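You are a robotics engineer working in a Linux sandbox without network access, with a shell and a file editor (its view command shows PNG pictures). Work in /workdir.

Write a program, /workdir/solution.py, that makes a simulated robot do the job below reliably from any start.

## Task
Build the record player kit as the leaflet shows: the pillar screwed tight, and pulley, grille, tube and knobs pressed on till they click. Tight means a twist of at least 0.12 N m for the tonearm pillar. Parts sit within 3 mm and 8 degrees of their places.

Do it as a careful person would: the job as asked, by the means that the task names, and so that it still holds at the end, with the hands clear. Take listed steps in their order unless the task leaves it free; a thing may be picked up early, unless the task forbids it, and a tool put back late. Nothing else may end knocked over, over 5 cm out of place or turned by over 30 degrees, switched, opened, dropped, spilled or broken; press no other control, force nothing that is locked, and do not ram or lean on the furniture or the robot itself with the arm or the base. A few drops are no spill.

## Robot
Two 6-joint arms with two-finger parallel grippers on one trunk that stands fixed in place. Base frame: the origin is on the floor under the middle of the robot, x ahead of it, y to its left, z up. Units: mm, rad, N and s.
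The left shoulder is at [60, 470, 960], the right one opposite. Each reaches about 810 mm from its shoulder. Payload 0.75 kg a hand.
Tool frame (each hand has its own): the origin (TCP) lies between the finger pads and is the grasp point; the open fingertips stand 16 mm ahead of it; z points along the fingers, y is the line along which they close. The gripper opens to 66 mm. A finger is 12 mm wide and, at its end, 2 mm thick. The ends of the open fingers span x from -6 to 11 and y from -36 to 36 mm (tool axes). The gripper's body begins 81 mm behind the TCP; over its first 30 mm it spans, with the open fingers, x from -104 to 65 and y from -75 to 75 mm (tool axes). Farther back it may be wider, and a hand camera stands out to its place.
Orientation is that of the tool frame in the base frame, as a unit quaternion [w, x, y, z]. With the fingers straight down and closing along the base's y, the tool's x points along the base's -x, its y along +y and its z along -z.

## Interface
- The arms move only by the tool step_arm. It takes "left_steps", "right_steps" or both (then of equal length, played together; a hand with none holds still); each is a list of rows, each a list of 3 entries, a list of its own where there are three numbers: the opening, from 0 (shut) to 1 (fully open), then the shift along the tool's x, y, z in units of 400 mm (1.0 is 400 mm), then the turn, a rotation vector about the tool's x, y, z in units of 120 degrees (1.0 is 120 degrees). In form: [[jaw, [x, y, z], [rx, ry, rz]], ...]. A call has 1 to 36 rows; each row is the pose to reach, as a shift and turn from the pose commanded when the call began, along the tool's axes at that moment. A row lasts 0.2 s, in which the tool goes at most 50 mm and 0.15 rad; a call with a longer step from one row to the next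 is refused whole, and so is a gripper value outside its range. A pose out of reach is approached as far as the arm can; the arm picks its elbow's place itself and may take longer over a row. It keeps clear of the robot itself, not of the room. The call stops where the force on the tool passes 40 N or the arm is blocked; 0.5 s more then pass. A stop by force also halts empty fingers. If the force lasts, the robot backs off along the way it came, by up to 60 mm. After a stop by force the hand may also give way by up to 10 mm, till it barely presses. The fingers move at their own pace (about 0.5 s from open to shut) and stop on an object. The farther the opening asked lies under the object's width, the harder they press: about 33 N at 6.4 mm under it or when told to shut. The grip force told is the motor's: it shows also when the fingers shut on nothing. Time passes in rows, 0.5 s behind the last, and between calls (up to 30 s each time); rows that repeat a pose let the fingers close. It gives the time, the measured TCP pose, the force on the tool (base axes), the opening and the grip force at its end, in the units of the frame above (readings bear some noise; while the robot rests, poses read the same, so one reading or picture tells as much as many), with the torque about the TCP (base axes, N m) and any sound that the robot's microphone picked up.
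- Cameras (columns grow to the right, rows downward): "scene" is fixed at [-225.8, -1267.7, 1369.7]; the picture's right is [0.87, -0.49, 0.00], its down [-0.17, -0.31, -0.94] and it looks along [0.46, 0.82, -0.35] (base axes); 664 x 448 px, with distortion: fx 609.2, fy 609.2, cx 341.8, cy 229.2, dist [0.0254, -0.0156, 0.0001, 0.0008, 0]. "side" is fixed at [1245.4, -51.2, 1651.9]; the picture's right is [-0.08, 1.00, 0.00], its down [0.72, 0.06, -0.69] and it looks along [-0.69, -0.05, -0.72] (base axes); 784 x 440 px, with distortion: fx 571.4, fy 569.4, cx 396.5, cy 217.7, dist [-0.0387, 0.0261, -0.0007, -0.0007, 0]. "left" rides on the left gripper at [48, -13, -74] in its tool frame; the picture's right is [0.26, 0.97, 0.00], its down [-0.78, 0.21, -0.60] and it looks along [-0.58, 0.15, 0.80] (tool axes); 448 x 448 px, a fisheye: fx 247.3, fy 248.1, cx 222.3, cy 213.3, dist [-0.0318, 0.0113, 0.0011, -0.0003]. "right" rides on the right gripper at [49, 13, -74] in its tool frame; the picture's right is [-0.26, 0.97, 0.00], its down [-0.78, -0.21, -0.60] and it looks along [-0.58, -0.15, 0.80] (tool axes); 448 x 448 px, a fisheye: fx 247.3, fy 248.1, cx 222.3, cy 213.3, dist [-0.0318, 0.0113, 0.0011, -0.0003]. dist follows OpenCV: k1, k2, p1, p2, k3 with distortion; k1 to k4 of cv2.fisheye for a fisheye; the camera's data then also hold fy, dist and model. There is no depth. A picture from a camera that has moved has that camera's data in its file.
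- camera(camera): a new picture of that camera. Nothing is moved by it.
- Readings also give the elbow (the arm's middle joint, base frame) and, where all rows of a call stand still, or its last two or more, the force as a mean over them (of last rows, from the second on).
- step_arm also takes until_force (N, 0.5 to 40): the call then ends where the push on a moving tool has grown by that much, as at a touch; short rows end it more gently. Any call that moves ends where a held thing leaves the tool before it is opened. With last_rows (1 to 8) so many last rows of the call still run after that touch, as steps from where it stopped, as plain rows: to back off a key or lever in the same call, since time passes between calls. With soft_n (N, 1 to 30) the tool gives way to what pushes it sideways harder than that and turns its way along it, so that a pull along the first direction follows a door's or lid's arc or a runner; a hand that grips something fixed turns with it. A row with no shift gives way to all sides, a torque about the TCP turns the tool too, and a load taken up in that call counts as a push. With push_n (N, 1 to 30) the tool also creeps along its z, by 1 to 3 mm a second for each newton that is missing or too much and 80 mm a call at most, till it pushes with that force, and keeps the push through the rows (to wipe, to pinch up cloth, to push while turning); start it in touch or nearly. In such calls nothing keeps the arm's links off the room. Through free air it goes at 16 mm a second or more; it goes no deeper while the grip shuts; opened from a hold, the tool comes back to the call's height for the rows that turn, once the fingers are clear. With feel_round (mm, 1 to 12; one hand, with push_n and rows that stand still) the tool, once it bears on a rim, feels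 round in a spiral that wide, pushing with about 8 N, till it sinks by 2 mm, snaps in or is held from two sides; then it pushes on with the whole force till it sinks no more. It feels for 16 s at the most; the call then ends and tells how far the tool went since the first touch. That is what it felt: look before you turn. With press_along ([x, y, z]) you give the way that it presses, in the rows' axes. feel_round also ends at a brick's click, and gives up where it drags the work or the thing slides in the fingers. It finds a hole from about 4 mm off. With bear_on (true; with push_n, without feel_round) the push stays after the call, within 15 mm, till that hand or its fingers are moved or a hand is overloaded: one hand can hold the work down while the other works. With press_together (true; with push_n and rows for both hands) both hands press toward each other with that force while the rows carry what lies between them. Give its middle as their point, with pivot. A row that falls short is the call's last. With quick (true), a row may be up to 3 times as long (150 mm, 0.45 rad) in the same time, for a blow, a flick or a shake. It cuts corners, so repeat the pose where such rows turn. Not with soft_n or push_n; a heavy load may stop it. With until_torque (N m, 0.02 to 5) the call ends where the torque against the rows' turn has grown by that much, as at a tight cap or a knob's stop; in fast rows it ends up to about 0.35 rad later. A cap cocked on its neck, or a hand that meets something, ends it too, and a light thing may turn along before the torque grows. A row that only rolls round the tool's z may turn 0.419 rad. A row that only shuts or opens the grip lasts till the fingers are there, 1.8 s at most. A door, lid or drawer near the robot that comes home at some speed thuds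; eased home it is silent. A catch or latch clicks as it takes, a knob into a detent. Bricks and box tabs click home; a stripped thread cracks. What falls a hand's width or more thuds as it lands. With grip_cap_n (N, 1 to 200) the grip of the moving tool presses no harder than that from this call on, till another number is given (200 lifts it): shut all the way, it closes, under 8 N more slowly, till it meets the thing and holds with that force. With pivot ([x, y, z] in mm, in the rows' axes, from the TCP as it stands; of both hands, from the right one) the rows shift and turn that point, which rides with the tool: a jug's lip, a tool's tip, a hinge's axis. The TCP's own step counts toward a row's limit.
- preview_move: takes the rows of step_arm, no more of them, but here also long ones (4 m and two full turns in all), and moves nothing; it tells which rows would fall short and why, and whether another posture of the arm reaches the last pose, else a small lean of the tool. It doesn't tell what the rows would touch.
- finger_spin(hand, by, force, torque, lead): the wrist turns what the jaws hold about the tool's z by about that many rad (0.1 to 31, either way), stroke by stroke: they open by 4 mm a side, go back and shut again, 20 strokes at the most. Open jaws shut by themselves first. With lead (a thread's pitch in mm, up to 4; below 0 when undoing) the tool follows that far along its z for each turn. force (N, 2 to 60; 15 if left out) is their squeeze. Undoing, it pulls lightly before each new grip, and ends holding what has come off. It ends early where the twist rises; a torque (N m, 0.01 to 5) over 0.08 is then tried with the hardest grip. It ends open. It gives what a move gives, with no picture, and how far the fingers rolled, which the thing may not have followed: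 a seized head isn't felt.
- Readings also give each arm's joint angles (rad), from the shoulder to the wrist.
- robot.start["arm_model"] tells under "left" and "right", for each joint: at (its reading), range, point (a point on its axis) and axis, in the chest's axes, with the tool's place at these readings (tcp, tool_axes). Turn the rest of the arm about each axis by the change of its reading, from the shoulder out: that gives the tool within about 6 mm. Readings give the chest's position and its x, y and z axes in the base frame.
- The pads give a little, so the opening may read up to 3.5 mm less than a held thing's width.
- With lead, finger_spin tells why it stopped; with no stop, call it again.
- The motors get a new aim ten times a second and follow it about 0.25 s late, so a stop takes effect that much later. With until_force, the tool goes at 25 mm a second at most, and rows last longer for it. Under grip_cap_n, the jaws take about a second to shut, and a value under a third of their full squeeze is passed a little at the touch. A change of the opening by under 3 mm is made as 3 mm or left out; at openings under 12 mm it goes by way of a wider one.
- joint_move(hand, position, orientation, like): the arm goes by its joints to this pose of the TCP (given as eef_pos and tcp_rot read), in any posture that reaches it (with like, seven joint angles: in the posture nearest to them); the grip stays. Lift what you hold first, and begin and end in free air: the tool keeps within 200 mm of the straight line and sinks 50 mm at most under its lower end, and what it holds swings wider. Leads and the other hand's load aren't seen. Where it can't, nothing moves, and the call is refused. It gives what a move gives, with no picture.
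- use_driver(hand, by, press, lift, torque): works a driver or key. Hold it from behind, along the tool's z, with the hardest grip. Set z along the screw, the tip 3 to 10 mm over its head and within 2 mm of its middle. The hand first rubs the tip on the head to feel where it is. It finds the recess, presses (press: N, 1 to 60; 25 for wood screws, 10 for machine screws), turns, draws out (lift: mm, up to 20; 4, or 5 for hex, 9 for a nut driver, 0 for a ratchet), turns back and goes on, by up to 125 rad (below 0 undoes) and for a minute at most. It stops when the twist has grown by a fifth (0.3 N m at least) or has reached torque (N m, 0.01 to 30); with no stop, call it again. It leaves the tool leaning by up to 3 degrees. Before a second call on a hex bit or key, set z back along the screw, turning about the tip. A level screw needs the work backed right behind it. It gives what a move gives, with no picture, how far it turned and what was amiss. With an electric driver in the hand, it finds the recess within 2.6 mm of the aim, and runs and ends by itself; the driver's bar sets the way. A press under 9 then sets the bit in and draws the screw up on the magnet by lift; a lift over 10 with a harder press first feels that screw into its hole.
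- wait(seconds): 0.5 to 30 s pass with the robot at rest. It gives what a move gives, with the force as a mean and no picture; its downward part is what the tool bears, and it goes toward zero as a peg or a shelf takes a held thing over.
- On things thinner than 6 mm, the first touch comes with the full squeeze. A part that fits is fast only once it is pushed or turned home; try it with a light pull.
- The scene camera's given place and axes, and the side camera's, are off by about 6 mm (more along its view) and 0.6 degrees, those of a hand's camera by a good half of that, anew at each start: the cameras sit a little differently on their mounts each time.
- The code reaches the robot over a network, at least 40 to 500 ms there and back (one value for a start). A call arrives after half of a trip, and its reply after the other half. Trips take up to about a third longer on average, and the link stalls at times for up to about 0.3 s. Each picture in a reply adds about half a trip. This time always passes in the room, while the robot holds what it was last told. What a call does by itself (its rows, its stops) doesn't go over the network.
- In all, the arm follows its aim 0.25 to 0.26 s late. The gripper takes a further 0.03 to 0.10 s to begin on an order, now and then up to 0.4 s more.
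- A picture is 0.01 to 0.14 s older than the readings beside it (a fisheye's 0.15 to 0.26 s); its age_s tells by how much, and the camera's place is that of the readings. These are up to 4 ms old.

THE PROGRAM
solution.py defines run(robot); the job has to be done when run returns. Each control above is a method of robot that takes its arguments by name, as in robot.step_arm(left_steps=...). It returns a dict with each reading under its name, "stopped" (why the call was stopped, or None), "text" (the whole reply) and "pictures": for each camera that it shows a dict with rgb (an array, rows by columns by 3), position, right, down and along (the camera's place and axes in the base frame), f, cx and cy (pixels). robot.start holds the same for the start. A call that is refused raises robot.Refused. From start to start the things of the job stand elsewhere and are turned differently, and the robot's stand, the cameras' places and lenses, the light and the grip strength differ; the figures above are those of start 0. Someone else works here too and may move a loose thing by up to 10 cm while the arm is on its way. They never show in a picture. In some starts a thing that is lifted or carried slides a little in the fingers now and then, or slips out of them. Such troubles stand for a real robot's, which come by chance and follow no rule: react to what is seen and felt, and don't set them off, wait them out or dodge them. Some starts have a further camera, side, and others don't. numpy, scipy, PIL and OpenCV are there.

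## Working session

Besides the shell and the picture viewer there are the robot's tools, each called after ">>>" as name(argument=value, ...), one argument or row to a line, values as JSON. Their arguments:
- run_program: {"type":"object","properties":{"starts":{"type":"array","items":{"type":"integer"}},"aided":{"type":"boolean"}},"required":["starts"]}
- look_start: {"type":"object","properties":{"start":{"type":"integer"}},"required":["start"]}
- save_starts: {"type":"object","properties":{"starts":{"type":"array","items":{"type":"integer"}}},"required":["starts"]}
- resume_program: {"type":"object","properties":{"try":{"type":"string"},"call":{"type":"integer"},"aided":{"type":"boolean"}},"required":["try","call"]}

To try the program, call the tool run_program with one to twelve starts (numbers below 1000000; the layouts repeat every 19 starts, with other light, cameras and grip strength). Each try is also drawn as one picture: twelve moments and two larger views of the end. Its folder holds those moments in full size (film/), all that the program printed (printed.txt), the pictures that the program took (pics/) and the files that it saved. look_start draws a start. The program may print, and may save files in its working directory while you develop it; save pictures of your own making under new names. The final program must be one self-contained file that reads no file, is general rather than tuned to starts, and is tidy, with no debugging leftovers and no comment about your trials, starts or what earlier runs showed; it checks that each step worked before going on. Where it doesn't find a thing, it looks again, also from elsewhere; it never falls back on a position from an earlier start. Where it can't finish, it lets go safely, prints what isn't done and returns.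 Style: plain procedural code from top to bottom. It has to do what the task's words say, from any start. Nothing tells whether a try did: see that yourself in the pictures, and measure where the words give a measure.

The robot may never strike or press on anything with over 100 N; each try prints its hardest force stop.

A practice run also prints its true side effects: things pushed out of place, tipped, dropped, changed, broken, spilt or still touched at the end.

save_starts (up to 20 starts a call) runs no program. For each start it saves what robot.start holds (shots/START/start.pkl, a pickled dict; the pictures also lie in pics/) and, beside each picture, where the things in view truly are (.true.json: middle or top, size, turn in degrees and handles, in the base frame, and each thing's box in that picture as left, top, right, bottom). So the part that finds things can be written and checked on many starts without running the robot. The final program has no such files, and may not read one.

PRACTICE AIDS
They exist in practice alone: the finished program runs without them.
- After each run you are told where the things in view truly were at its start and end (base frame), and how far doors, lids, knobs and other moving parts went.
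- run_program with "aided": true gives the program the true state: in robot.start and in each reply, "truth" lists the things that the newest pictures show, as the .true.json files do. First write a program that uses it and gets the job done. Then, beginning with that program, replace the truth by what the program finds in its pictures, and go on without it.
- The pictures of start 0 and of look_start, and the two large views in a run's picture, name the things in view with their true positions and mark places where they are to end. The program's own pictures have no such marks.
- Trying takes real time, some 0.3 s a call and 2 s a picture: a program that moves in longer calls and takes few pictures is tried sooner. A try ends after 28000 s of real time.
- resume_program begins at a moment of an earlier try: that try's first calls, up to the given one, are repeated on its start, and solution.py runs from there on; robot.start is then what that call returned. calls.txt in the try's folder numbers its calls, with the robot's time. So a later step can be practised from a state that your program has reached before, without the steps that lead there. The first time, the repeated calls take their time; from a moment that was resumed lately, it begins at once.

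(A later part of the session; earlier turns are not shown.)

```bash
cd /workdir && cat src/30_vision.py src/40_calibration.py
```

```text
# ---------------------------------------------------------------- pictures

TABLE_COLOUR = np.array([0.502, 0.57, 0.545], np.float32)
FIELD = np.stack(np.meshgrid(np.arange(200, 800, 4.0), np.arange(-600, 680, 4.0), [TABLE + 14], indexing="ij"), -1)[:, :, 0]


def lens(view, local):
    """The pixels of points that are given in the camera's frame."""
    radial = length(local[..., :2]) + 1e-9
    angle = np.arctan2(radial, local[..., 2])
    scale = angle * np.polyval(view["bend"], angle ** 2) / radial
    return (local[..., :2] * scale[..., None] * view["focal"] + view["centre"]).astype(np.float32)


def project(view, points, pose=HERE):
    return lens(view, transform(inverse(view["pose"]) @ pose, points))


def sample(image, pixels, mode=cv2.INTER_LINEAR):
    if not pixels.size:
        return np.zeros(pixels.shape[:-1] + image.shape[2:], image.dtype)
    values = cv2.remap(image, pixels.reshape(len(pixels), -1, 2).astype(np.float32), None, mode)
    return values.reshape(pixels.shape[:-1] + image.shape[2:])


def make_view(arm, picture):
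    """A hand camera's picture with its pose, the pixels that the hand leaves free, and colours balanced on the table."""
    tool = make_pose((camera_pose(picture) @ inverse(arm["given_mount"]))[:3, :3], arm["read"][:3, 3])
    view = {"hand": arm["hand"], "joints": solve_joints(inverse(arm["shoulder"]) @ tool), "width": arm["width"],
            "focal": np.array([picture["f"], picture["fy"]]), "centre": np.array([picture["cx"], picture["cy"]]),
            "bend": np.r_[picture["dist"][::-1], 1.0]}
    place_view(arm, view)
    rgb = picture["rgb"].astype(np.float32)
    pixels = project(view, FIELD[::3, ::3])
    gains = TABLE_COLOUR / (sample(cv2.blur(rgb, (5, 5)), pixels)[sample(view["free"], pixels) > 0] + 1)
    if "tint" not in arm:
        greenness = np.minimum(gains[:, 0], gains[:, 2]) / gains[:, 1]
        arm["tint"] = np.median((gains / gains[:, 1:2])[greenness > np.median(greenness)], 0)
    table = np.abs(gains / gains[:, 1:2] - arm["tint"]).max(1) < 0.04
    if table.sum() > 50:
        arm["gain"] = np.percentile(gains[table, 1], 40)
    view["rgb"] = (rgb + 2 * np.maximum(rgb - 240, 0)) * np.float32(arm["tint"] * arm["gain"])
    return view


def place_view(arm, view):
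    """Give a view the pose and the finger mask that follow from its arm's calibration."""
    view["tool"] = tool_at(arm, view["joints"])
    view["pose"] = view["tool"] @ arm["mount"]
    free = np.zeros((448, 448), np.uint8)
    cv2.circle(free, tuple(int(v) for v in view["centre"]), 247, 1, -1)
    free[385:] = 0
    for finger in project(view, finger_sections(np.linspace(15.5, -75, 13), view["width"]), view["tool"]):
        for ends in zip(finger, finger[1:]):
            cv2.fillConvexPoly(free, cv2.convexHull(np.vstack(ends).round().astype(np.int32)), 0)
    view["free"] = cv2.erode(free, np.ones((5, 5)), borderValue=0)


def likeness(colours, finish, glare=1.0):
    """How well colours suit a finish, from 0 to 1."""
    if not colours.size:
        return np.zeros(colours.shape[:-1])
    hsv = cv2.cvtColor(np.maximum(colours, 0).reshape(1, -1, 3), cv2.COLOR_RGB2HSV).reshape(colours.shape)
    hue, saturation, value = np.moveaxis(hsv, -1, 0)
    saturation = saturation * np.minimum(value / 0.3, 1)
    own_hue, spread, pale, vivid, dim, bright, credit = np.moveaxis(LOOKS[finish], -1, 0)
    toward, aside = saturation * np.cos(np.radians(hue - own_hue)), saturation * np.sin(np.radians(hue - own_hue))
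    misses = ((np.abs(aside) - 0.025) / (0.03 + np.radians(spread) * np.abs(toward)) - 0.5,
              np.maximum((pale - toward) / (0.04 + 0.4 * np.abs(pale)), (toward - vivid) / (0.04 + 0.4 * vivid)),
              np.maximum(dim - value, value - bright) / 0.1)
    white = np.clip((colours.min(-1) - 0.56) / 0.06, 0, 1)
    return np.maximum(np.prod([np.clip(1 - miss, 0, 1) for miss in misses], 0), glare * credit * white)


def hidden(solids, eye, points):
    """Which points lie behind one of the solids."""
    frames = inverse(solids["frame"])
    start = transform(frames, points + 1.5 * unit(eye - points))
    ray = transform(frames, np.atleast_2d(eye)) - start + 1e-9
    half = solids["half"][:, None] - 0.25
    enter = np.maximum(((-np.sign(ray) * half - start) / ray).max(-1), 0)
    leave = np.minimum(((np.sign(ray) * half - start) / ray).min(-1), 1)
    nearest = np.clip(-dot(start[..., :2], ray[..., :2]) / dot(ray[..., :2], ray[..., :2]), enter, leave)
    return ((enter < leave) & (gaps_within(solids, start + nearest[..., None] * ray) < -0.2)).any(0)


def facing(table, eye):
    """Which samples of a shape face the eye (one or an array of eyes), and which lie on its silhouette."""
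    sight = eye[..., None, :] - table["point"]
    if table.dtype == SKIN:
        front = dot(unit(sight), table["out"]) > 0.3
        return front, front
    one, other = dot(sight, table["face"]) > 0, dot(sight, table["other face"]) > 0
    return (one != other) | (one & other & table["sharp"]), one != other


def in_sight(view, shape, kind, pose, blockers):
    """The edge or skin samples that a view shows, whether they lie on the silhouette, and their pixels."""
    eye = transform(inverse(pose), view["pose"][:3, 3])
    front, contour = facing(shape[kind], eye)
    table, contour = shape[kind][front], contour[front]
    pixels = project(view, table["point"], pose)
    seen = sample(view["free"], pixels, cv2.INTER_NEAREST) > 0
    solids = opaque(np.concatenate([shape["solids"], placed(blockers, inverse(pose))]))
    seen[seen] = ~hidden(solids, eye, table["point"][seen])
    return table[seen], contour[seen], pixels[seen], eye


# ---------------------------------------------------------------- fitting shapes to pictures

def edge_clues(view, shape, pose, blockers, reach, swell=0.0):
    """For each edge sample in sight: how a twist or a swelling of the shape moves it across itself (pixels),
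    its worth, and the offsets and strengths of the picture's edges within reach of it."""
    edges, contour, pixels, eye = in_sight(view, shape, "edges", pose, blockers)
    across = unit(np.cross(edges["point"] - eye, edges["along"]))
    across *= np.sign(dot(across, edges["out"]))[:, None]
    along = unit(project(view, edges["point"] + 0.3 * edges["along"], pose) - pixels)
    normal = along[:, ::-1] * [1, -1]
    gain = dot(project(view, edges["point"] + 0.3 * across, pose) - pixels, normal) / 0.3
    normal *= np.sign(gain)[:, None]
    steps = np.arange(-reach - 2.5, reach + 2.6, 0.5)
    lines = pixels[:, None] + (steps + swell * np.abs(gain)[:, None])[..., None] * normal[:, None]
    one, other = (sample(view["rgb"], lines + side * along[:, None], cv2.INTER_CUBIC) for side in (-0.75, 0.75))
    colours = (one + other) / 2
    light = np.where((edges["finish"] == METAL)[:, None, None], colours, colours ** 2)
    slope = length(light[:, 5:-3] - light[:, 3:-5] + light[:, 6:-2] - light[:, 2:-6])
    contrast = np.maximum(length(colours[:, 7:-1] - colours[:, 1:-7]) - length(one - other)[:, 4:-4], 0)
    contrast /= 0.05 + 0.15 * colours[:, 4:-4].max(-1)
    like = likeness(colours, edges["finish"][:, None])
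    inside = like[:, :-8]
    suits = np.where(contour[:, None], 0.2 + 0.35 * inside + 0.45 * np.clip(inside - like[:, 8:], 0, 1), 0.6)
    free = sample(view["free"], lines, cv2.INTER_NEAREST)[:, 4:-4]
    before, peak, after = slope[:, :-2], slope[:, 1:-1], slope[:, 2:]
    strength = (peak >= before) * (peak > after) * (suits * free * contrast ** 2 / (1 + contrast ** 2))[:, 1:-1]
    offsets = steps[5:-5] + 0.25 * np.clip((after - before) / np.maximum(2 * peak - before - after, 1e-6), -1, 1)
    jut = dot(across, edges["out"])
    offsets += (np.abs(gain) * edges["bevel"] * np.where(contour, jut - 1, 0.3 * jut))[:, None]
    moves = np.c_[np.cross(edges["point"], across), across, np.ones(len(edges))] * np.abs(gain)[:, None]
    return moves, np.where(contour, 1.0, 0.4), offsets, strength


def stiffness(turns, shifts):
    """The information in a pose that is known to so many rad and mm."""
    return np.diag(np.r_[np.ones(3) * turns, np.ones(3) * shifts] ** -2.0)


def refine(views, shape, pose, trust, blockers=NO_SOLIDS, reaches=(5, 3, 2, 1.5), slack=0.001):
    """Draw a shape onto the edges in the views, which may show it fatter or leaner by some slack.
    Gives its pose and the information that they hold on it."""
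    start, swell, trust = pose, 0.0, block_diag(trust, slack ** -2)
    for reach in reaches:
        moves, worth, offsets, strength = map(np.concatenate, zip(*[edge_clues(view, shape, pose, blockers, reach, swell) for view in views]))
        rows, change, strayed = np.arange(len(moves)), np.zeros(7), np.r_[to_twist(inverse(start) @ pose), swell]
        for spread in reach * np.array([0.7, 0.6, 0.5, 0.4, 0.35]):
            pull = strength / (1 + ((offsets - (moves @ change)[:, None]) / spread) ** 2) ** 1.5
            best = pull.argmax(1)
            weighted = moves.T * (worth * pull[rows, best] / spread ** 2)
            information = weighted @ moves
            change = np.linalg.solve(information + trust, weighted @ offsets[rows, best] - trust @ strayed)
        pose, swell = pose @ from_twist(change), swell + change[6]
    return pose, information[:6, :6]


def agreement(views, shape, pose, blockers=NO_SOLIDS):
    """How well the views bear out a shape at a pose by its edges and colours, from 0 to 1."""
    found, sought, alike, tried = 0.0, 5.0, 0.0, 1.0
    for view in views:
        _, worth, offsets, strength = edge_clues(view, shape, pose, blockers, 2)
        found += worth @ (strength * np.exp(-0.5 * offsets ** 2)).max(1)
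        sought += worth.sum()
        skin, _, pixels, _ = in_sight(view, shape, "skin", pose, blockers)
        alike += likeness(sample(view["rgb"], pixels), skin["finish"]).sum()
        tried += len(skin)
    return found / sought * alike / tried


def floor_maps(view, centre, count, grain, finishes):
    """A view laid onto a level grid: its edges in eight directions and its likeness to some finishes.
    Each map is zero where the view tells nothing."""
    steps = np.arange(-2 * count, 2 * count + 1) * grain / 2
    pixels = project(view, centre + np.stack(np.broadcast_arrays(steps[:, None], steps, 0), -1))
    colours = cv2.GaussianBlur(sample(view["rgb"], pixels), (3, 3), 0.6)
    by_x, by_y = np.gradient(colours, axis=(0, 1))
    cosine, sine = dot(by_x, by_x) - dot(by_y, by_y), 2 * dot(by_x, by_y)
    size = np.hypot(cosine, sine) + 0.04 ** 2
    maps = [cv2.dilate(np.maximum(cosine * c + sine * s, 0) ** 2 / size ** 2, np.ones((3, 3)))[::2, ::2] - 0.25
            for c, s, _ in level(np.arange(8) * np.pi / 4).tolist()]
    maps += [likeness(colours[::2, ::2], finish) - 0.6 for finish in finishes]
    return np.array(maps, np.float32) * sample(view["free"], pixels[::2, ::2], cv2.INTER_NEAREST)


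def search(views, shape, poses, span, grain, count):
    """Slide a shape in each of these poses over the views, up to span sideways. Gives the best few poses."""
    centre = transform(poses, shape["hull"].mean(0)).mean(0)
    slide = int(span / grain)
    extent = slide + int(1.6 * length(shape["hull"] - shape["hull"].mean(0)).max() / grain) + 4
    finishes = np.unique(shape["skin"]["finish"])
    scores = np.zeros((len(poses), 2 * slide + 1, 2 * slide + 1))
    for view in views:
        maps = floor_maps(view, centre, extent, grain, finishes)
        windows = np.lib.stride_tricks.sliding_window_view(maps, scores.shape[1:], (1, 2))
        eye = view["pose"][:3, 3]
        eyes = transform(inverse(poses), eye)
        for table in (shape["edges"], shape["skin"]):
            which, index = np.nonzero(facing(table, eyes)[1])
            seen = ~hidden(opaque(shape["solids"]), eyes[which], table["point"][index])
            which, shown = which[seen], table[index[seen]]
            rays = dot(poses[which, :3, :3], shown["point"][:, None]) + poses[which, :3, 3] - eye
            spots = (eye - centre + rays * (centre[2] - eye[2]) / rays[:, 2:])[:, :2]
            cells = np.clip(np.round(spots / grain).astype(int) + extent - slide, 0, 2 * (extent - slide))
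            if table.dtype == EDGE:
                across = np.cross(rays, dot(poses[which, :3, :3], shown["along"][:, None]))
                layers = np.round(heading(across) * 8 / np.pi).astype(int) % 8
            else:
                layers = 8 + np.searchsorted(finishes, shown["finish"])
            for rows in np.split(np.arange(len(which)), np.flatnonzero(np.diff(which)) + 1):
                scores[which[rows[:1]]] += windows[layers[rows], cells[rows, 0], cells[rows, 1]].sum(0) / (len(rows) + 1)
    scores = scores.reshape(len(poses), -1)
    x, y = np.array(np.divmod(scores.argmax(1), 2 * slide + 1)) - slide
    best = []
    for pose in (shift(x * grain, y * grain, 0) @ poses)[np.argsort(-scores.max(1))]:
        if len(best) < count and all(np.sum(pose[:3, :3] * other[:3, :3]) < 2.75 for other in best):
            best.append(pose)
    return best


# ---------------------------------------------------------------- calibration

ARM_DOUBT = np.r_[0.02, 0.02, 0.03, 0.05, 0.05, 0.05, 0.006, 0.006, 3, 3, 5, 0.006, 0.006, 0.006, 4, 4, 4]


def set_errors(arm, errors):
    """Take on joint offsets and errors in the poses of the arm's base and of its camera."""
    arm["errors"], arm["offsets"] = errors, errors[:6]
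    arm["base"] = arm["shoulder"] @ from_twist(np.insert(errors[6:11], 2, 0.0))
    arm["mount"] = arm["given_mount"] @ from_twist(errors[11:])


def on_table(x, y, yaw):
    """The pose of the plinth as it stands on the table."""
    return shift(x, y, TABLE + PLINTH_HEIGHT) @ turn("z", yaw)


def plinth_guesses(cell, view):
    """Where a view may show the plinth, the most likely first."""
    shape, plinth = SHAPES["plinth"], cell["poses"].get("plinth")
    if plinth is None:
        yield from search([view], shape, on_table(510, 40, spaced(0, 2 * np.pi, 0.08)), 220, 8, 3)
    else:
        yield plinth
        yield from search([view], shape, plinth @ turn("z", np.arange(-0.45, 0.46, 0.045)), 130, 6, 1)


def sight_plinth(cell, view):
    """Where a view's camera sees the plinth and how surely, or None if it doesn't see it clearly."""
    shape, best, sighting = SHAPES["plinth"], 0.35, None
    for guess in plinth_guesses(cell, view):
        pose, information = refine([view], shape, guess, stiffness(0.05, 20), reaches=(12, 8, 5, 3, 2, 1.5))
        doubt = np.linalg.inv(information + stiffness(1, 1000)) + np.linalg.inv(stiffness(0.002, 0.4))
        score = agreement([view], shape, pose)
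        if score > best and np.trace(doubt[3:, 3:]) < 4.0:
            best, sighting = score, {"hand": view["hand"], "joints": view["joints"], "seen": inverse(view["pose"]) @ pose,
                                     "weight": np.linalg.cholesky(np.linalg.inv(doubt)).T}
        if best > 0.55:
            break
    return sighting


def plinth_misses(cell, errors, stands):
    """How far each sighting of the plinth, and each hand's fingertips, lie from where they should be."""
    for hand, own in zip(HANDS, np.split(errors, 2)):
        set_errors(cell[hand], own)
    base, offsets, mount = (np.array([cell[one["hand"]][key] for one in cell["sightings"]]) for key in ("base", "offsets", "mount"))
    joints, seen, weight = (np.array([one[key] for one in cell["sightings"]]) for key in ("joints", "seen", "weight"))
    miss = inverse(base @ arm_frames(joints + offsets)[-1] @ mount @ seen) @ on_table(*stands.T)
    tips = [np.r_[0, 0, 0, (cell[hand]["mount"] @ cell[hand]["fingertips"])[:3, 3] / 0.25]
            for hand in HANDS if "fingertips" in cell[hand]]
    return np.vstack([dot(weight, to_twist(miss)[:, None]), *tips])


def solve_calibration(cell):
    """Find the errors of both arms that bring the sightings of the plinth together. The plinth may have been
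    moved between any two of them; a move that comes out small is taken for none."""
    count, plinth = len(cell["sightings"]), cell["poses"]["plinth"]
    errors, doubt = np.r_[cell["left"]["errors"], cell["right"]["errors"]], np.r_[ARM_DOUBT, ARM_DOUBT]
    moves, leeway = np.zeros((count, 3)), np.full(count, 8.0)
    moves[0] = *plinth[:2, 3], heading(plinth[:3, 0])
    for tolerance in (1e3, 30, 10, 4, 2, 2, 2, 2):
        stands = moves.cumsum(0)
        misses = plinth_misses(cell, errors, stands)
        by_error = [plinth_misses(cell, errors + nudge, stands) - misses for nudge in np.eye(len(errors)) * 1e-6]
        by_stand = [plinth_misses(cell, errors, stands + nudge) - misses for nudge in np.eye(3) * 1e-6]
        slopes = np.array(by_error + [slope * later[:, None] for later in np.tri(len(misses), count).T for slope in by_stand]) * 1e6
        weights = 1 / np.sqrt(1 + np.mean(misses ** 2, 1, keepdims=True) / tolerance ** 2)
        slopes, trust = (slopes * weights).reshape(len(slopes), -1), np.r_[doubt, np.outer(np.r_[1e6, leeway[1:]], [1, 1, 0.003]).ravel()] ** -2
        step = np.linalg.solve(slopes @ slopes.T + np.diag(trust), slopes @ (misses * weights).ravel() + trust * np.r_[errors, moves.ravel()])
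        errors, moves = errors - step[:len(errors)], moves - step[len(errors):].reshape(-1, 3)
        leeway = 0.01 + length(moves * [1, 1, 200]) ** 2 / 12
    plinth_misses(cell, errors, moves.cumsum(0))
    cell["poses"]["plinth"] = on_table(*moves.sum(0))
    for view in cell["views"]:
        place_view(cell[view["hand"]], view)
    return moves


def learn_from(cell, view):
    """Add what a view shows of the plinth to the calibration. Tells whether it shows it."""
    sighting = sight_plinth(cell, view)
    if sighting:
        cell["poses"].setdefault("plinth", view["pose"] @ sighting["seen"])
        cell["sightings"].append(sighting)
        solve_calibration(cell)
    return bool(sighting)
```

```bash
cd /workdir && cat src/45_finding.py src/50_moving.py
```

```text
# ---------------------------------------------------------------- finding things

SURE = 0.5                                # a score at which a search needs to go no further
LIKELY = 0.15                             # a score below which a part counts as not seen
EXPECTED = 0.09                           # the same for a part at the place where it should be
PERCH = {"platter": 14, "tonearm": 8}     # how high these parts lie on their holders


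def shape_of(name):
    return SHAPES[name.rstrip(" 12")]


def obstacles(cell, without=()):
    """The solids of all things whose poses are known."""
    return np.concatenate([NO_SOLIDS] + [placed(shape_of(name)["solids"], pose)
                                         for name, pose in cell["poses"].items() if name not in without])


def near(solids, place, distance):
    return solids[gaps(solids, place[None])[:, 0] < distance]


def middle(name, pose):
    hull = shape_of(name)["hull"]
    return transform(pose, (hull.min(0) + hull.max(0)) / 2)


def radius_of(name):
    return length(shape_of(name)["hull"] - middle(name, HERE)).max()


def set_down(name, poses, place, floor):
    """These poses of a part, shifted so that it lies on a floor at a place."""
    lowest = transform(poses, shape_of(name)["hull"])[..., 2].min(-1)
    return make_pose(None, np.c_[(place - middle(name, poses))[:, :2], floor - lowest]) @ poses


def flipped(name, pose):
    """The pose of a part that is turned end for end about the middle of its body."""
    body = shape_of(name)["solids"]["frame"][0]
    return pose @ body @ FLIP @ inverse(body)


def floor_at(cell, places):
    """The height of the table, tray, plinth or platter under a place or an array of them."""
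    floors = np.full(np.shape(places)[:-1], TABLE)
    for name in {"left tray", "right tray", "plinth", "platter"} & cell["poses"].keys():
        body = placed(SHAPES[name]["solids"][:1], cell["poses"][name])
        height = body["frame"][0, 2, 3]
        over = gaps(body, np.reshape(places, (-1, 3)) * [1, 1, 0] + height * UP).reshape(floors.shape) < 0
        floors = np.maximum(floors, over * (height + body["half"][0, 2]))
    return floors


def best_views(views, place, radius, count):
    """The views that show a place best, from different sides."""
    ring = place + radius * level(np.arange(8) * np.pi / 4)
    sights = np.array([view["pose"][:3, 3] for view in views]) - place
    worth = np.array([sample(view["free"], project(view, np.vstack([ring, place]))).mean() ** 3 for view in views])
    worth *= np.minimum(unit(sights)[:, 2], 0.8) ** 2 / length(sights)
    chosen = []
    while len(chosen) < count and worth.max() > 0.0004:
        chosen.append(worth.argmax())
        worth *= np.minimum(length(unit(sights) - unit(sights[chosen[-1]])) / 0.5, 1)
    return [views[index] for index in chosen]


def resting_poses(name, place, floor, tilts):
    """The ways in which a part may lie at a place with these tilts."""
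    step = min(0.3, 7 / radius_of(name))
    poses = []
    for tilt, spin in itertools.product(tilts, KIT[name]["spins"]):
        share = max(np.sin(tilt), 0.01) if KIT[name]["round"] else 1.0
        poses.append(turn("z", spaced(0, 2 * np.pi, step / share)) @ turn("y", tilt) @ turn("z", spin))
    return set_down(name, np.concatenate(poses), place, floor)


def gliding(name, pose, tilt, height):
    """The information in a pose that is free to glide and swivel, and known so well in tilt and height."""
    lever = np.eye(6)
    lever[3:, :3] = np.cross(middle(name, HERE), np.eye(3))
    lever = np.kron(np.eye(2), pose[:3, :3]) @ lever
    return lever.T @ stiffness([tilt, tilt, 0.3], [8, 8, height]) @ lever


def likely_places(cell, name, views):
    """Where the views show the part's main finish and some edges, off the things that are known, and how strongly."""
    body = shape_of(name)["solids"][0]
    finish = body["finish"]
    known = [transform(pose, shape_of(other)["hull"][::2]) for other, pose in cell["poses"].items()
             if other != name and other in (*KIT, "leaflet")]
    field = FIELD + np.maximum(floor_at(cell, FIELD) - TABLE - TRAY_HEIGHT, 0)[..., None] * UP
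    alike, busy, total = np.zeros((3,) + field.shape[:2], np.float32)
    for view in views:
        unknown = view["free"].copy()
        for hull in known:
            if transform(inverse(view["pose"]), hull)[:, 2].min() > 0:
                cv2.fillConvexPoly(unknown, cv2.convexHull(project(view, hull).astype(np.int32)), 0)
        pixels, sight = project(view, field), view["pose"][:3, 3] - field
        weight = sample(cv2.erode(unknown, np.ones((5, 5))), pixels) * (150 * sight[..., 2] / dot(sight, sight)) ** 3
        contrast = cv2.morphologyEx(view["rgb"], cv2.MORPH_GRADIENT, np.ones((5, 5)))
        alike += weight * likeness(sample(view["rgb"], pixels), finish, 1 if finish in (METAL, CREAM) else 0)
        busy += weight * np.clip(sample(contrast, pixels).max(-1) / 0.15 - 0.4, 0, 1)
        total += weight
    heat = np.prod([cv2.GaussianBlur(layer / (total + 0.05), (0, 0), max(1.8, body["half"].max() / 10)) for layer in (alike, busy)], 0)
    others = obstacles(cell, (name, "left tray", "right tray", "plinth"))
    while heat.max() > 0.02:
        place = field.reshape(-1, 3)[heat.argmax()]
        taken = len(near(others, place, 2)) > 0
        if not taken:
            yield place, heat.max()
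        heat[length(field - place) < (10 if taken else max(26, body["half"].max()))] = 0


def judge(cell, name, views, pose):
    """How well the views bear out a part at a pose where it must neither float nor run into other things."""
    shape, centre = shape_of(name), middle(name, pose)
    others, body = near(obstacles(cell, (name,)), centre, 150), shape["solids"][:1]
    core = transform(pose, 0.75 * shape["hull"][gaps(body, shape["hull"])[0] < 0.1] + 0.25 * body["frame"][0, :3, 3])
    depths = np.maximum(-gaps(others, core).min(0, initial=9), TABLE - 2 - core[:, 2])
    floating = transform(pose, shape["hull"])[:, 2].min() - floor_at(cell, centre) - PERCH.get(name, 0)
    natural = abs(floating) < 2 and np.abs(np.arccos(np.clip(pose[2, 2], -1, 1)) - KIT[name]["tilts"]).min() < 0.06
    return (agreement(views, shape, pose, others) * np.clip(1 - 4 * np.mean(depths > 0), 0, 1)
            * np.interp(floating, [-12, -7, 14, 28], [0, 1, 1, 0]) * (1 if natural else 0.85))


def find_at(cell, name, views, place):
    """The best pose of a part near a place, with its score. It may rest on the floor or lean on something."""
    shape, radius, kit = shape_of(name), radius_of(name), KIT[name]
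    views = best_views(views, place, radius, 4)
    if not views:
        return 0.0, None
    others, floor = near(obstacles(cell, (name,)), place, radius + 80), floor_at(cell, place) + PERCH.get(name, 0)
    reach = (20, 2) if radius < 30 else (30, 2) if radius < 50 else (110, 3)
    guesses = search(views[:3], shape, resting_poses(name, place, floor, kit["tilts"]), *reach, 3)
    poses = [refine(views, shape, guess, gliding(name, guess, 0.005, 0.1), others, (6, 4, 2, 1.5))[0] for guess in guesses]
    leaning = np.radians([22, 50, 76, 104, 130][:3 if kit["reversible"] else 5] if kit["round"] else [8])
    guesses = [search(views[:3], shape, resting_poses(name, place, floor + rise, tilts), *reach, 1)[0]
               for rise, tilts in ((1, leaning), (11, kit["tilts"]))]
    guesses.append(max(poses, key=lambda pose: judge(cell, name, views, pose)))
    poses = guesses[-1:] + [refine(views, shape, guess, stiffness(0.3, 8), others, (6, 4, 3, 2, 1.5))[0] for guess in guesses]
    poses += [flipped(name, pose) for pose in poses if kit["round"]]
    return max(((judge(cell, name, views, pose), pose) for pose in poses if pose[2, 2] > -0.1 or not kit["reversible"]),
               key=lambda found: found[0])


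def find(cell, name, views):
    """The best pose of a part anywhere in the views, with its score."""
    best, enough = (0.0, None), 0.0
    for place, heat in itertools.islice(likely_places(cell, name, views), 10):
        if best[0] > SURE or heat < enough:
            break
        found = find_at(cell, name, views, place)
        if found[0] > best[0]:
            best, enough = found, 1.8 * found[0] * heat
    return best


def find_furniture(cell, name, views, place):
    """The pose of a tray or of the leaflet, which stands level somewhere round a place."""
    shape = SHAPES[name]
    poses = shift(*place) @ turn("z", np.arange(-0.4, 0.41, 0.04))
    guess = search(best_views(views, np.array(place), 120, 6), shape, poses, 180, 6, 1)[0]
    return refine(views, shape, guess, stiffness([1e-4, 1e-4, 0.1], [10, 10, 0.01]), obstacles(cell, (name,)), (8, 5, 3, 2))[0]


def find_parts(cell, names, views):
    for name in SEARCH_ORDER:
        if name in names:
            cell["poses"].pop(name, None)
            score, pose = find(cell, name, views)
            if score > LIKELY:
                cell["poses"][name] = pose


# ---------------------------------------------------------------- moving and looking

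OVERHEAD = TABLE + 105    # no loose thing stands as high as this


def clearance(solids, tools, points, enough):
    """How near the points of each tool pose come to the solids, up to a distance that is enough."""
    cloud = transform(tools, points).reshape(-1, 3)
    least = np.full(len(cloud), float(enough))
    extents = dot(np.abs(solids["frame"][:, :3, :3]), solids["half"][:, None]) + enough
    lows, highs = solids["frame"][:, :3, 3] - extents, solids["frame"][:, :3, 3] + extents
    x, y, z = cloud.T.copy()
    for index in np.flatnonzero(np.all((lows < cloud.max(0, initial=-1e9)) & (highs > cloud.min(0, initial=1e9)), 1)):
        low, high = lows[index], highs[index]
        close = np.flatnonzero((z < high[2]) & (x > low[0]) & (x < high[0]) & (y > low[1]) & (y < high[1]))
        least[close] = np.minimum(least[close], gaps(solids[index:index + 1], cloud[close])[0])
    return least.reshape(len(tools), len(points)).min(1)


def carried_points(arm):
    """Points of the hand and of the part in it."""
    held = [transform(arm["held pose"], shape_of(arm["held"])["hull"])] if arm["held"] else []
    return np.vstack([hand_points(max(arm["jaw"], arm["width"])), *held])


def travel(cell, hand, joints):
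    """Go through free air to these joints, in an arch that is high enough, with the other arm out of the way."""
    arm = cell[hand]
    for other in HANDS:
        if other != hand and not cell[other]["parked"]:
            park(cell, other)
    share = np.linspace(0, 1, 41)[:, None]
    rise = np.clip(np.sin(np.pi * share) * 1.4, 0, 1)
    onward = (1 - np.cos(np.pi * np.clip(1.3 * share - 0.15, 0, 1))) / 2
    points, solids = carried_points(arm), obstacles(cell)
    for lift in (0, 0.05, 0.1, 0.16, 0.24, 0.35):
        path = arm["joints"] + onward * (joints - arm["joints"]) + rise * lift * np.array([0, -1, 0, 0, 0.6, 0])
        tools = tool_at(arm, path)
        room = np.minimum(clearance(solids, tools, points, 30), transform(tools, points)[..., 2].min(1) - TABLE - 30)
        if np.all(room >= np.minimum(np.where(share[:, 0] < 0.5, room[0], room[-1]) - 2 + 25 * rise[:, 0] ** 2, 25)):
            break
    arm["parked"] = False
    play(cell, hand, aims_along(arm, paced(path, 30 if arm["held"] else 45), afresh=True))
    if arm["astray"]:
        jump(cell, hand, joints)


def park(cell, hand):
    travel(cell, hand, park_joints(cell[hand]))
    cell[hand]["parked"] = True


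def hold_still(cell, hand, rows, **options):
    play(cell, hand, [cell[hand]["aim"]] * rows, **options)


def look(cell, hand):
    """A new view from a hand's camera, taken once the arm is at rest."""
    arm = cell[hand]
    for _ in range(4):
        before = arm["read"]
        hold_still(cell, hand, 1)
        if length(arm["read"][:3, 3] - before[:3, 3]) < 1:
            break
    view = make_view(arm, cell["robot"].camera(camera=hand)["pictures"][hand])
    cell["views"] = cell["views"][-60:] + [view]
    return view


def viewpoints(cell, hand, places, distances):
    """Joints from which the camera may look at some places, the lines of sight, and which of these are free."""
    arm, count = cell[hand], 2500
    draw = cell["dice"].uniform
    tools = tool_pose(np.zeros(3), draw(-np.pi, np.pi, count), draw(0, 0.85, count), draw(-np.pi, np.pi, count))
    target = arm["mount"][:3, 3] + draw(*distances, (count, 1)) * [-0.25, 0, 0.97]
    tools[:, :3, 3] = cell["dice"].choice(places, count) - dot(tools[:, :3, :3], target[:, None])
    joints, points = joints_for(arm, tools), hand_points(JAW_OPEN)
    good = within_limits(joints) & (joints[:, 2] > 0.5) & (transform(tools, points)[..., 2].min(1) > OVERHEAD)
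    good[good] = clearance(obstacles(cell), tools[good], points, 30) > 25
    cameras = tools[good] @ arm["mount"]
    pixels = lens(arm["open view"], transform(inverse(cameras), places))
    return joints[good], cameras[:, None, :3, 3] - places, sample(cv2.erode(arm["open view"]["free"], np.ones((41, 41)), borderValue=0), pixels)


def visit(cell, hand, stations):
    """Look from each of these sets of joints, the nearest first, with the fingers open."""
    arm, stations = cell[hand], list(stations)
    arm["jaw"] = JAW_OPEN
    while stations:
        travel(cell, hand, stations.pop(np.argmin([length((joints - arm["joints"]) * [2, 2, 1, 1, 1, 1]) for joints in stations])))
        yield look(cell, hand)


def look_over(cell, hand, places, count, steepness=2.0):
    """Views that together show these places closely, from above and from several sides."""
    joints, sights, free = viewpoints(cell, hand, places, (170, 300))
    sides = np.maximum(unit(sights) @ unit(level(np.arange(4) * np.pi / 2) + steepness * UP).T, 0) ** 8
    worth = sides * (free * (200 / length(sights)) ** 2)[..., None]
    chosen = []
    for _ in range(min(count, len(joints))):
        way = length(joints[:, None] - np.vstack([cell[hand]["joints"], joints[chosen]])).min(1)
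        gain = (np.sqrt(worth + worth[chosen].sum(0)) - np.sqrt(worth[chosen].sum(0))).sum((1, 2))
        chosen.append((gain / (10 + way)).argmax())
    return list(visit(cell, hand, joints[chosen]))


def calibrate(cell, hand):
    """Find the plinth, look at it in very different postures, and solve for the arm's errors."""
    arm = cell[hand]
    side = np.sign(arm["shoulder"][1, 3])
    for x, y, spin in ((480, 110, 0.0), (430, 50, 0.6), (510, 200, -0.6), (380, 160, 0.0)):
        arm["open view"] = next(visit(cell, hand, [joints_for(arm, tool_pose([x, y * side, 1040], -0.7 * side, 0.35, spin))]))
        if learn_from(cell, arm["open view"]):
            break
    else:
        return False
    joints = viewpoints(cell, hand, transform(cell["poses"]["plinth"], 40 * level(np.arange(6.0))), (200, 320))[0]
    joints, chosen = joints[np.abs(joints[:, 5]) < 2], [arm["joints"]]
    for _ in range(6):
        chosen.append(joints[length((joints[:, None] - np.array(chosen)) * [2, 1, 1, 1, 2, 0.6]).min(1).argmax()])
    for view in visit(cell, hand, chosen[1:]):
        learn_from(cell, view)
    steady = np.median([view["rgb"] for view in cell["views"] if view["hand"] == hand], 0)
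    fingers = dict(view, rgb=steady, pose=HERE, free=np.ones_like(view["free"]))
    arm["fingertips"] = refine([fingers], fingertip_shape(), inverse(arm["mount"]), stiffness(0.004, 3), reaches=(10, 6, 3, 2, 1.5))[0]
    solve_calibration(cell)
    return True


def reachable_field(cell, hand):
    """Places all over the part of the table that a hand can work on."""
    places = FIELD[::8, ::8].reshape(-1, 3)
    return places[length(places - cell[hand]["shoulder"][:3, 3]) < 790]


def survey(cell):
    """Calibrate both arms, look over the table, and find everything on it. Tells whether the plinth was found."""
    poses = cell["poses"]
    for hand, side in zip(HANDS, (1, -1)):
        if not calibrate(cell, hand):
            return False
        places, tray = reachable_field(cell, hand), hand + " tray"
        places = places[(places[:, 0] > 320) & (gaps(obstacles(cell, ("left tray",)), places).min(0) > 0)]
        for view in look_over(cell, hand, places, 5):
            learn_from(cell, view)
        poses[tray] = find_furniture(cell, tray, cell["views"], (550, poses["plinth"][1, 3] + 310 * side, TABLE + TRAY_HEIGHT))
        poses["leaflet"] = find_furniture(cell, "leaflet", cell["views"], (730, poses["plinth"][1, 3], TABLE))
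        for view in look_over(cell, hand, places[gaps(placed(SHAPES[tray]["solids"], poses[tray]), places)[0] < 70], 9):
            learn_from(cell, view)
    for name in ("left tray", "right tray", "leaflet"):
        poses[name] = find_furniture(cell, name, cell["views"], poses[name][:3, 3])
    find_parts(cell, KIT, cell["views"])
    return True


def look_again(cell, names, spots, radius):
    """Look for these parts anew within a radius of some spots."""
    views = []
    for hand, side in zip(HANDS, (1, -1)):
        places = reachable_field(cell, hand)
        places = places[(places[:, 1] * side > 0) & (length((places[:, None] - spots)[..., :2]).min(1) < radius)]
        if len(places) > 3:
            views += look_over(cell, hand, places, min(2 + len(places) // 30, 13))
    if views:
        find_parts(cell, names, views)
```

```bash
cd /workdir && cat src/60_planning.py
```

```text
# ---------------------------------------------------------------- planning grasps

PINCH_DEPTHS = {7: 0, 11.5: 0.15, 14: 0.7, 15.5: 2}     # tool z at which a part may be pinched, and how poor that is
SPARE = 9.0                                              # by how much the fingers open beyond a part's width
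STANDOFF = 45.0                                          # how far the tool stands back before it reaches for a part
REGRASP = 2.5                                            # what it costs to put a part down and take it anew
TOP_HEAVY = ("hub", "rest", "pillar", "tube")            # parts that don't stand upright on the table


def spins_of(name, seated=False):
    """The turns about its own axis that make no difference to a part."""
    count = 24 if KIT[name]["round"] or (seated and name == "platter") else 1 if name == "tonearm" else 2
    return turn("z", np.arange(count) * 2 * np.pi / count)


def levelled(name, pose):
    """The same pose of a round part, spun so that its y is level."""
    return pose @ turn("z", heading(pose[2, :2])) if KIT[name]["round"] else pose


def holds_of(name):
    """The ways to hold a part: the tool's poses in its frame, the widths, and how poor each way is."""
    pitches, solids, found = turn("y", np.pi - np.radians(np.arange(-180, 180, 7.5))), shape_of(name)["solids"], []
    for (frame, width), (depth, cost) in itertools.product(KIT[name]["grips"], PINCH_DEPTHS.items()):
        holds = frame @ pitches @ shift(-0.5 if name == "pillar" else -PINCH[0], 0, -depth)
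        if name == "platter":
            holds = holds[(holds[:, 2, 2] < -0.75) & (depth < 13)]
        else:
            holds = holds[clearance(solids, holds, hand_points(width + 2), 1) > 0]
        cost += 0.1 * (frame is not KIT[name]["grips"][0][0]) + 1.5 * (width < 10)
        found += [(hold, width, cost) for hold in holds]
    return map(np.array, zip(*found))


def awkwardness(cell, hand, tools, widths, without):
    """How awkward each tool pose is with the fingers round a width; infinite where it is out of reach or blocked.
    The open fingers may rest on the floor."""
    arm, solids = cell[hand], obstacles(cell, without)
    floors, costs = solids["half"][:, 0] == 150, np.full(tools.shape[:-2], np.inf)
    for width in np.unique(widths):
        good = (tools[..., 2, 2] < -0.45) & (widths == width)
        for back in (0, STANDOFF):
            good[good] = within_limits(joints_for(arm, tools[good] @ shift(0, 0, -back)))
        poses, joints = tools[good], joints_for(arm, tools[good])
        spread, tips = hand_points(min(width + SPARE, JAW_OPEN)), finger_sections(np.array([15.9, 8]), width).reshape(-1, 3)
        spread_height, tip_height, body_height = (
            np.minimum(clearance(solids[floors], poses, points, 12), transform(poses, points)[..., 2].min(1) - TABLE)
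            for points in (spread[spread[:, 2] > 0], tips, spread[spread[:, 2] < -35]))
        room = np.minimum.reduce([clearance(solids[~floors], poses, np.vstack([spread, tips]), 6), body_height - 4,
                                  clearance(solids[~floors], poses, spread[spread[:, 2] < -60], 14) - 8])
        costs[good] = (np.where((room > -1) & (tip_height > -0.3), 3 * (1 - room / 6) ** 2, np.inf)
                       + 0.3 * np.maximum(1.5 - spread_height, 0) + np.arccos(-poses[:, 2, 2].clip(-1, 1)) ** 2
                       + 2 * np.maximum(0.6 - joints[:, 2], 0) + np.maximum(0.6 - joints[:, 4], 0) + 0.005 * joints[:, 5] ** 4
                       + 6 * np.maximum(joints[:, 1] - 1.1, 0))
    return costs


def grasp_costs(cell, hand, name, pose, holds, widths):
    """The tool poses that take a part in each hold, by hold and spin, and their costs."""
    tools = levelled(name, pose) @ spins_of(name) @ holds[:, None]
    return tools, awkwardness(cell, hand, tools, widths[:, None], (name,))


def seat_of(cell, name):
    return cell["poses"][KIT[name]["parent"]] @ KIT[name]["seat"]


def seating_costs(cell, hand, name, holds, widths):
    """The tool poses that seat a part in each hold, by hold and spin, and their costs. The camera should look
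    along the way in, and the part may be let go before the last bit of that way."""
    seat, kit = seat_of(cell, name), KIT[name]
    seats, outward = seat @ spins_of(name, seated=True), seat[:3, 2]
    tools = (np.vstack([seats, flipped(name, seats)]) if kit["reversible"] else seats) @ holds[:, None]
    stations = [min(kit["depth"] - 6.5, 7)] if outward[2] > 0.5 else [0, 25, 50]
    costs = np.max([awkwardness(cell, hand, offset(tools, gap * outward), widths[:, None], (name,)) for gap in stations], 0)
    slant = np.arccos(unit(tools[..., :3, :3] @ cell[hand]["mount"][:3, 3]) @ outward)
    return tools, costs + (2 if outward[2] > 0.5 else 0.3) * np.maximum(slant - 0.6, 0) ** 2


def staging_poses(cell, hands, name):
    """Poses in which a part may be put down on a free patch of the table, well within the reach of these hands."""
    places = FIELD[::4, ::4].reshape(-1, 3)
    away = np.max([length((places - cell[hand]["shoulder"][:3, 3])[:, :2]) for hand in hands], 0)
    on_top = np.abs(places[:, 1] - cell["poses"]["leaflet"][1, 3]) < 470
    worth = np.minimum(gaps(obstacles(cell, (name,)), places).min(0), 110) - np.abs(away - 430) / 4 - np.maximum(away - 660, 0)
    tilts = [tilt for tilt in KIT[name]["tilts"] if tilt > 0 or name not in TOP_HEAVY]
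    poses = [turn("z", yaw) @ turn("y", tilt) for tilt in tilts
             for yaw in spaced(0, 2 * np.pi, 0.8 if np.sin(tilt) > 0.1 or not KIT[name]["round"] else 7)]
    return set_down(name, np.array(poses), places[on_top][worth[on_top].argmax()], TABLE)


def plan_route(cell, name, holds, widths, poor):
    """For each hand the cost of getting a part from each hold to its seat, and the stops that may lie on the way.
    A stop is a pose on the table with the cost that is left from there."""
    left = {hand: seating_costs(cell, hand, name, holds, widths)[1].min(1) for hand in HANDS}
    poses = np.vstack([staging_poses(cell, hands, name) for hands in (HANDS[:1], HANDS[1:], HANDS)])
    grasps = {hand: np.array([grasp_costs(cell, hand, name, pose, holds, widths)[1].min(1) for pose in poses]) for hand in HANDS}
    for _ in range(3):
        onward = REGRASP + np.min([grasps[hand] + poor + left[hand] for hand in HANDS], (0, 2))
        left = {hand: np.minimum(left[hand], (grasps[hand] + onward[:, None]).min(0)) for hand in HANDS}
    return left, list(zip(poses, onward))


def plan_pick(cell, name):
    """The best way to take a part from where it lies, or None if there is no way."""
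    holds, widths, poor = holds_of(name)
    grasps = {hand: grasp_costs(cell, hand, name, cell["poses"][name], holds, widths) for hand in HANDS}
    left, stops = {hand: seating_costs(cell, hand, name, holds, widths)[1].min(1) for hand in HANDS}, []
    if min((grasps[hand][1].min(1) + poor + left[hand]).min() for hand in HANDS) > REGRASP + 1:
        left, stops = plan_route(cell, name, holds, widths, poor)
    costs = np.array([grasps[hand][1] + (poor + left[hand])[:, None] for hand in HANDS])
    side, hold, spin = np.unravel_index(costs.argmin(), costs.shape)
    if np.isfinite(costs.min()):
        return {"hand": HANDS[side], "tool": grasps[HANDS[side]][0][hold, spin], "hold": holds[hold], "width": widths[hold],
                "stops": stops, "cost": costs.min(), "pick": grasps[HANDS[side]][1][hold, spin], "left": left[HANDS[side]][hold]}
    return None


def plan_put(cell, hand, stops):
    """The pose in which to leave the held part, and whether that is its seat or only a stop on the way."""
    arm = cell[hand]
    name, holds, widths = arm["held"], inverse(arm["held pose"])[None], np.array([arm["grip"]])
    ways = [seating_costs(cell, hand, name, holds, widths)]
    for pose, onward in stops:
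        tools, costs = grasp_costs(cell, hand, name, pose, holds, widths)
        ways.append((tools, costs + onward))
    best = np.argmin([costs.min() for _, costs in ways])
    tools, costs = ways[best]
    return tools[0, costs.argmin()] @ arm["held pose"], best == 0


def plan_way(cell):
    """Places through which to slide the plinth, so that the hands reach the seats of their parts from above."""
    plinth = cell["poses"]["plinth"]
    rim = np.vstack([outline(150, 110, 16, 8)[0] - drop * UP for drop in (5, 20, 36)])
    solids = obstacles(cell, ("plinth", *cell["fitted"]))
    seats = {"plinth": HERE}
    for name, kit in KIT.items():
        seats[name] = seats[kit["parent"]] @ kit["seat"]
    goals = FIELD[15:80:3, 90:210:4].reshape(-1, 3) * [1, 1, 0] - plinth[:3, 3] * [1, 1, 0]
    strain = length(goals) / 10
    for name in KIT:
        hand = "left" if name in cell["poses"] and cell["poses"][name][1, 3] > plinth[1, 3] else "right"
        away = length((goals + (plinth @ seats[name])[:3, 3] - cell[hand]["shoulder"][:3, 3])[:, :2])
        strain += np.maximum(away - 530, 0) ** 2 * (0.1 if name == "pillar" else 0.01)
    least = min(clearance(solids, plinth[None], rim, 14)[0] - 2, 12)
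    for goal, bend in itertools.product(goals[np.argsort(strain)], (0, 0.5, -0.2)):
        corners = np.array([0 * UP, goal * [0.5, bend / 2, 0], goal * [1, bend, 0], goal])
        path = make_pose(None, np.linspace(corners[:-1], corners[1:], 7).reshape(-1, 3)) @ plinth
        if clearance(solids, path[-1:], rim, 14)[0] > 12 and clearance(solids, path, rim, 14).min() > least:
            return make_pose(None, corners[1:]) @ plinth
    return []


def plan_slide(cell):
    """The hand that slides the plinth, its tool's pose in the plinth's frame, and the plinth's poses on the way."""
    stands = np.array([cell["poses"]["plinth"], *plan_way(cell)])
    motor, bush = in_hole("motor")[:3, 3], in_hole("bush")[:3, 3]
    leans, spins, rolls = np.reshape(np.meshgrid(np.arange(-0.8, 0.81, 0.1), [0, np.pi], np.arange(-0.24, 0.25, 0.06)), (3, -1))
    holds = tool_pose(0.47 * motor + 0.53 * bush - 4 * UP, heading(bush - motor) + np.pi / 2, leans, spins, rolls) @ shift(*-PINCH)
    costs = np.array([awkwardness(cell, hand, stands[:, None] @ holds, np.array([44]), ("plinth",)).mean(0) for hand in HANDS])
    side, hold = np.unravel_index((costs + 10 * rolls ** 2).argmin(), costs.shape)
    return HANDS[side], holds[hold], stands if np.isfinite(costs.min()) else stands[:1]
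```

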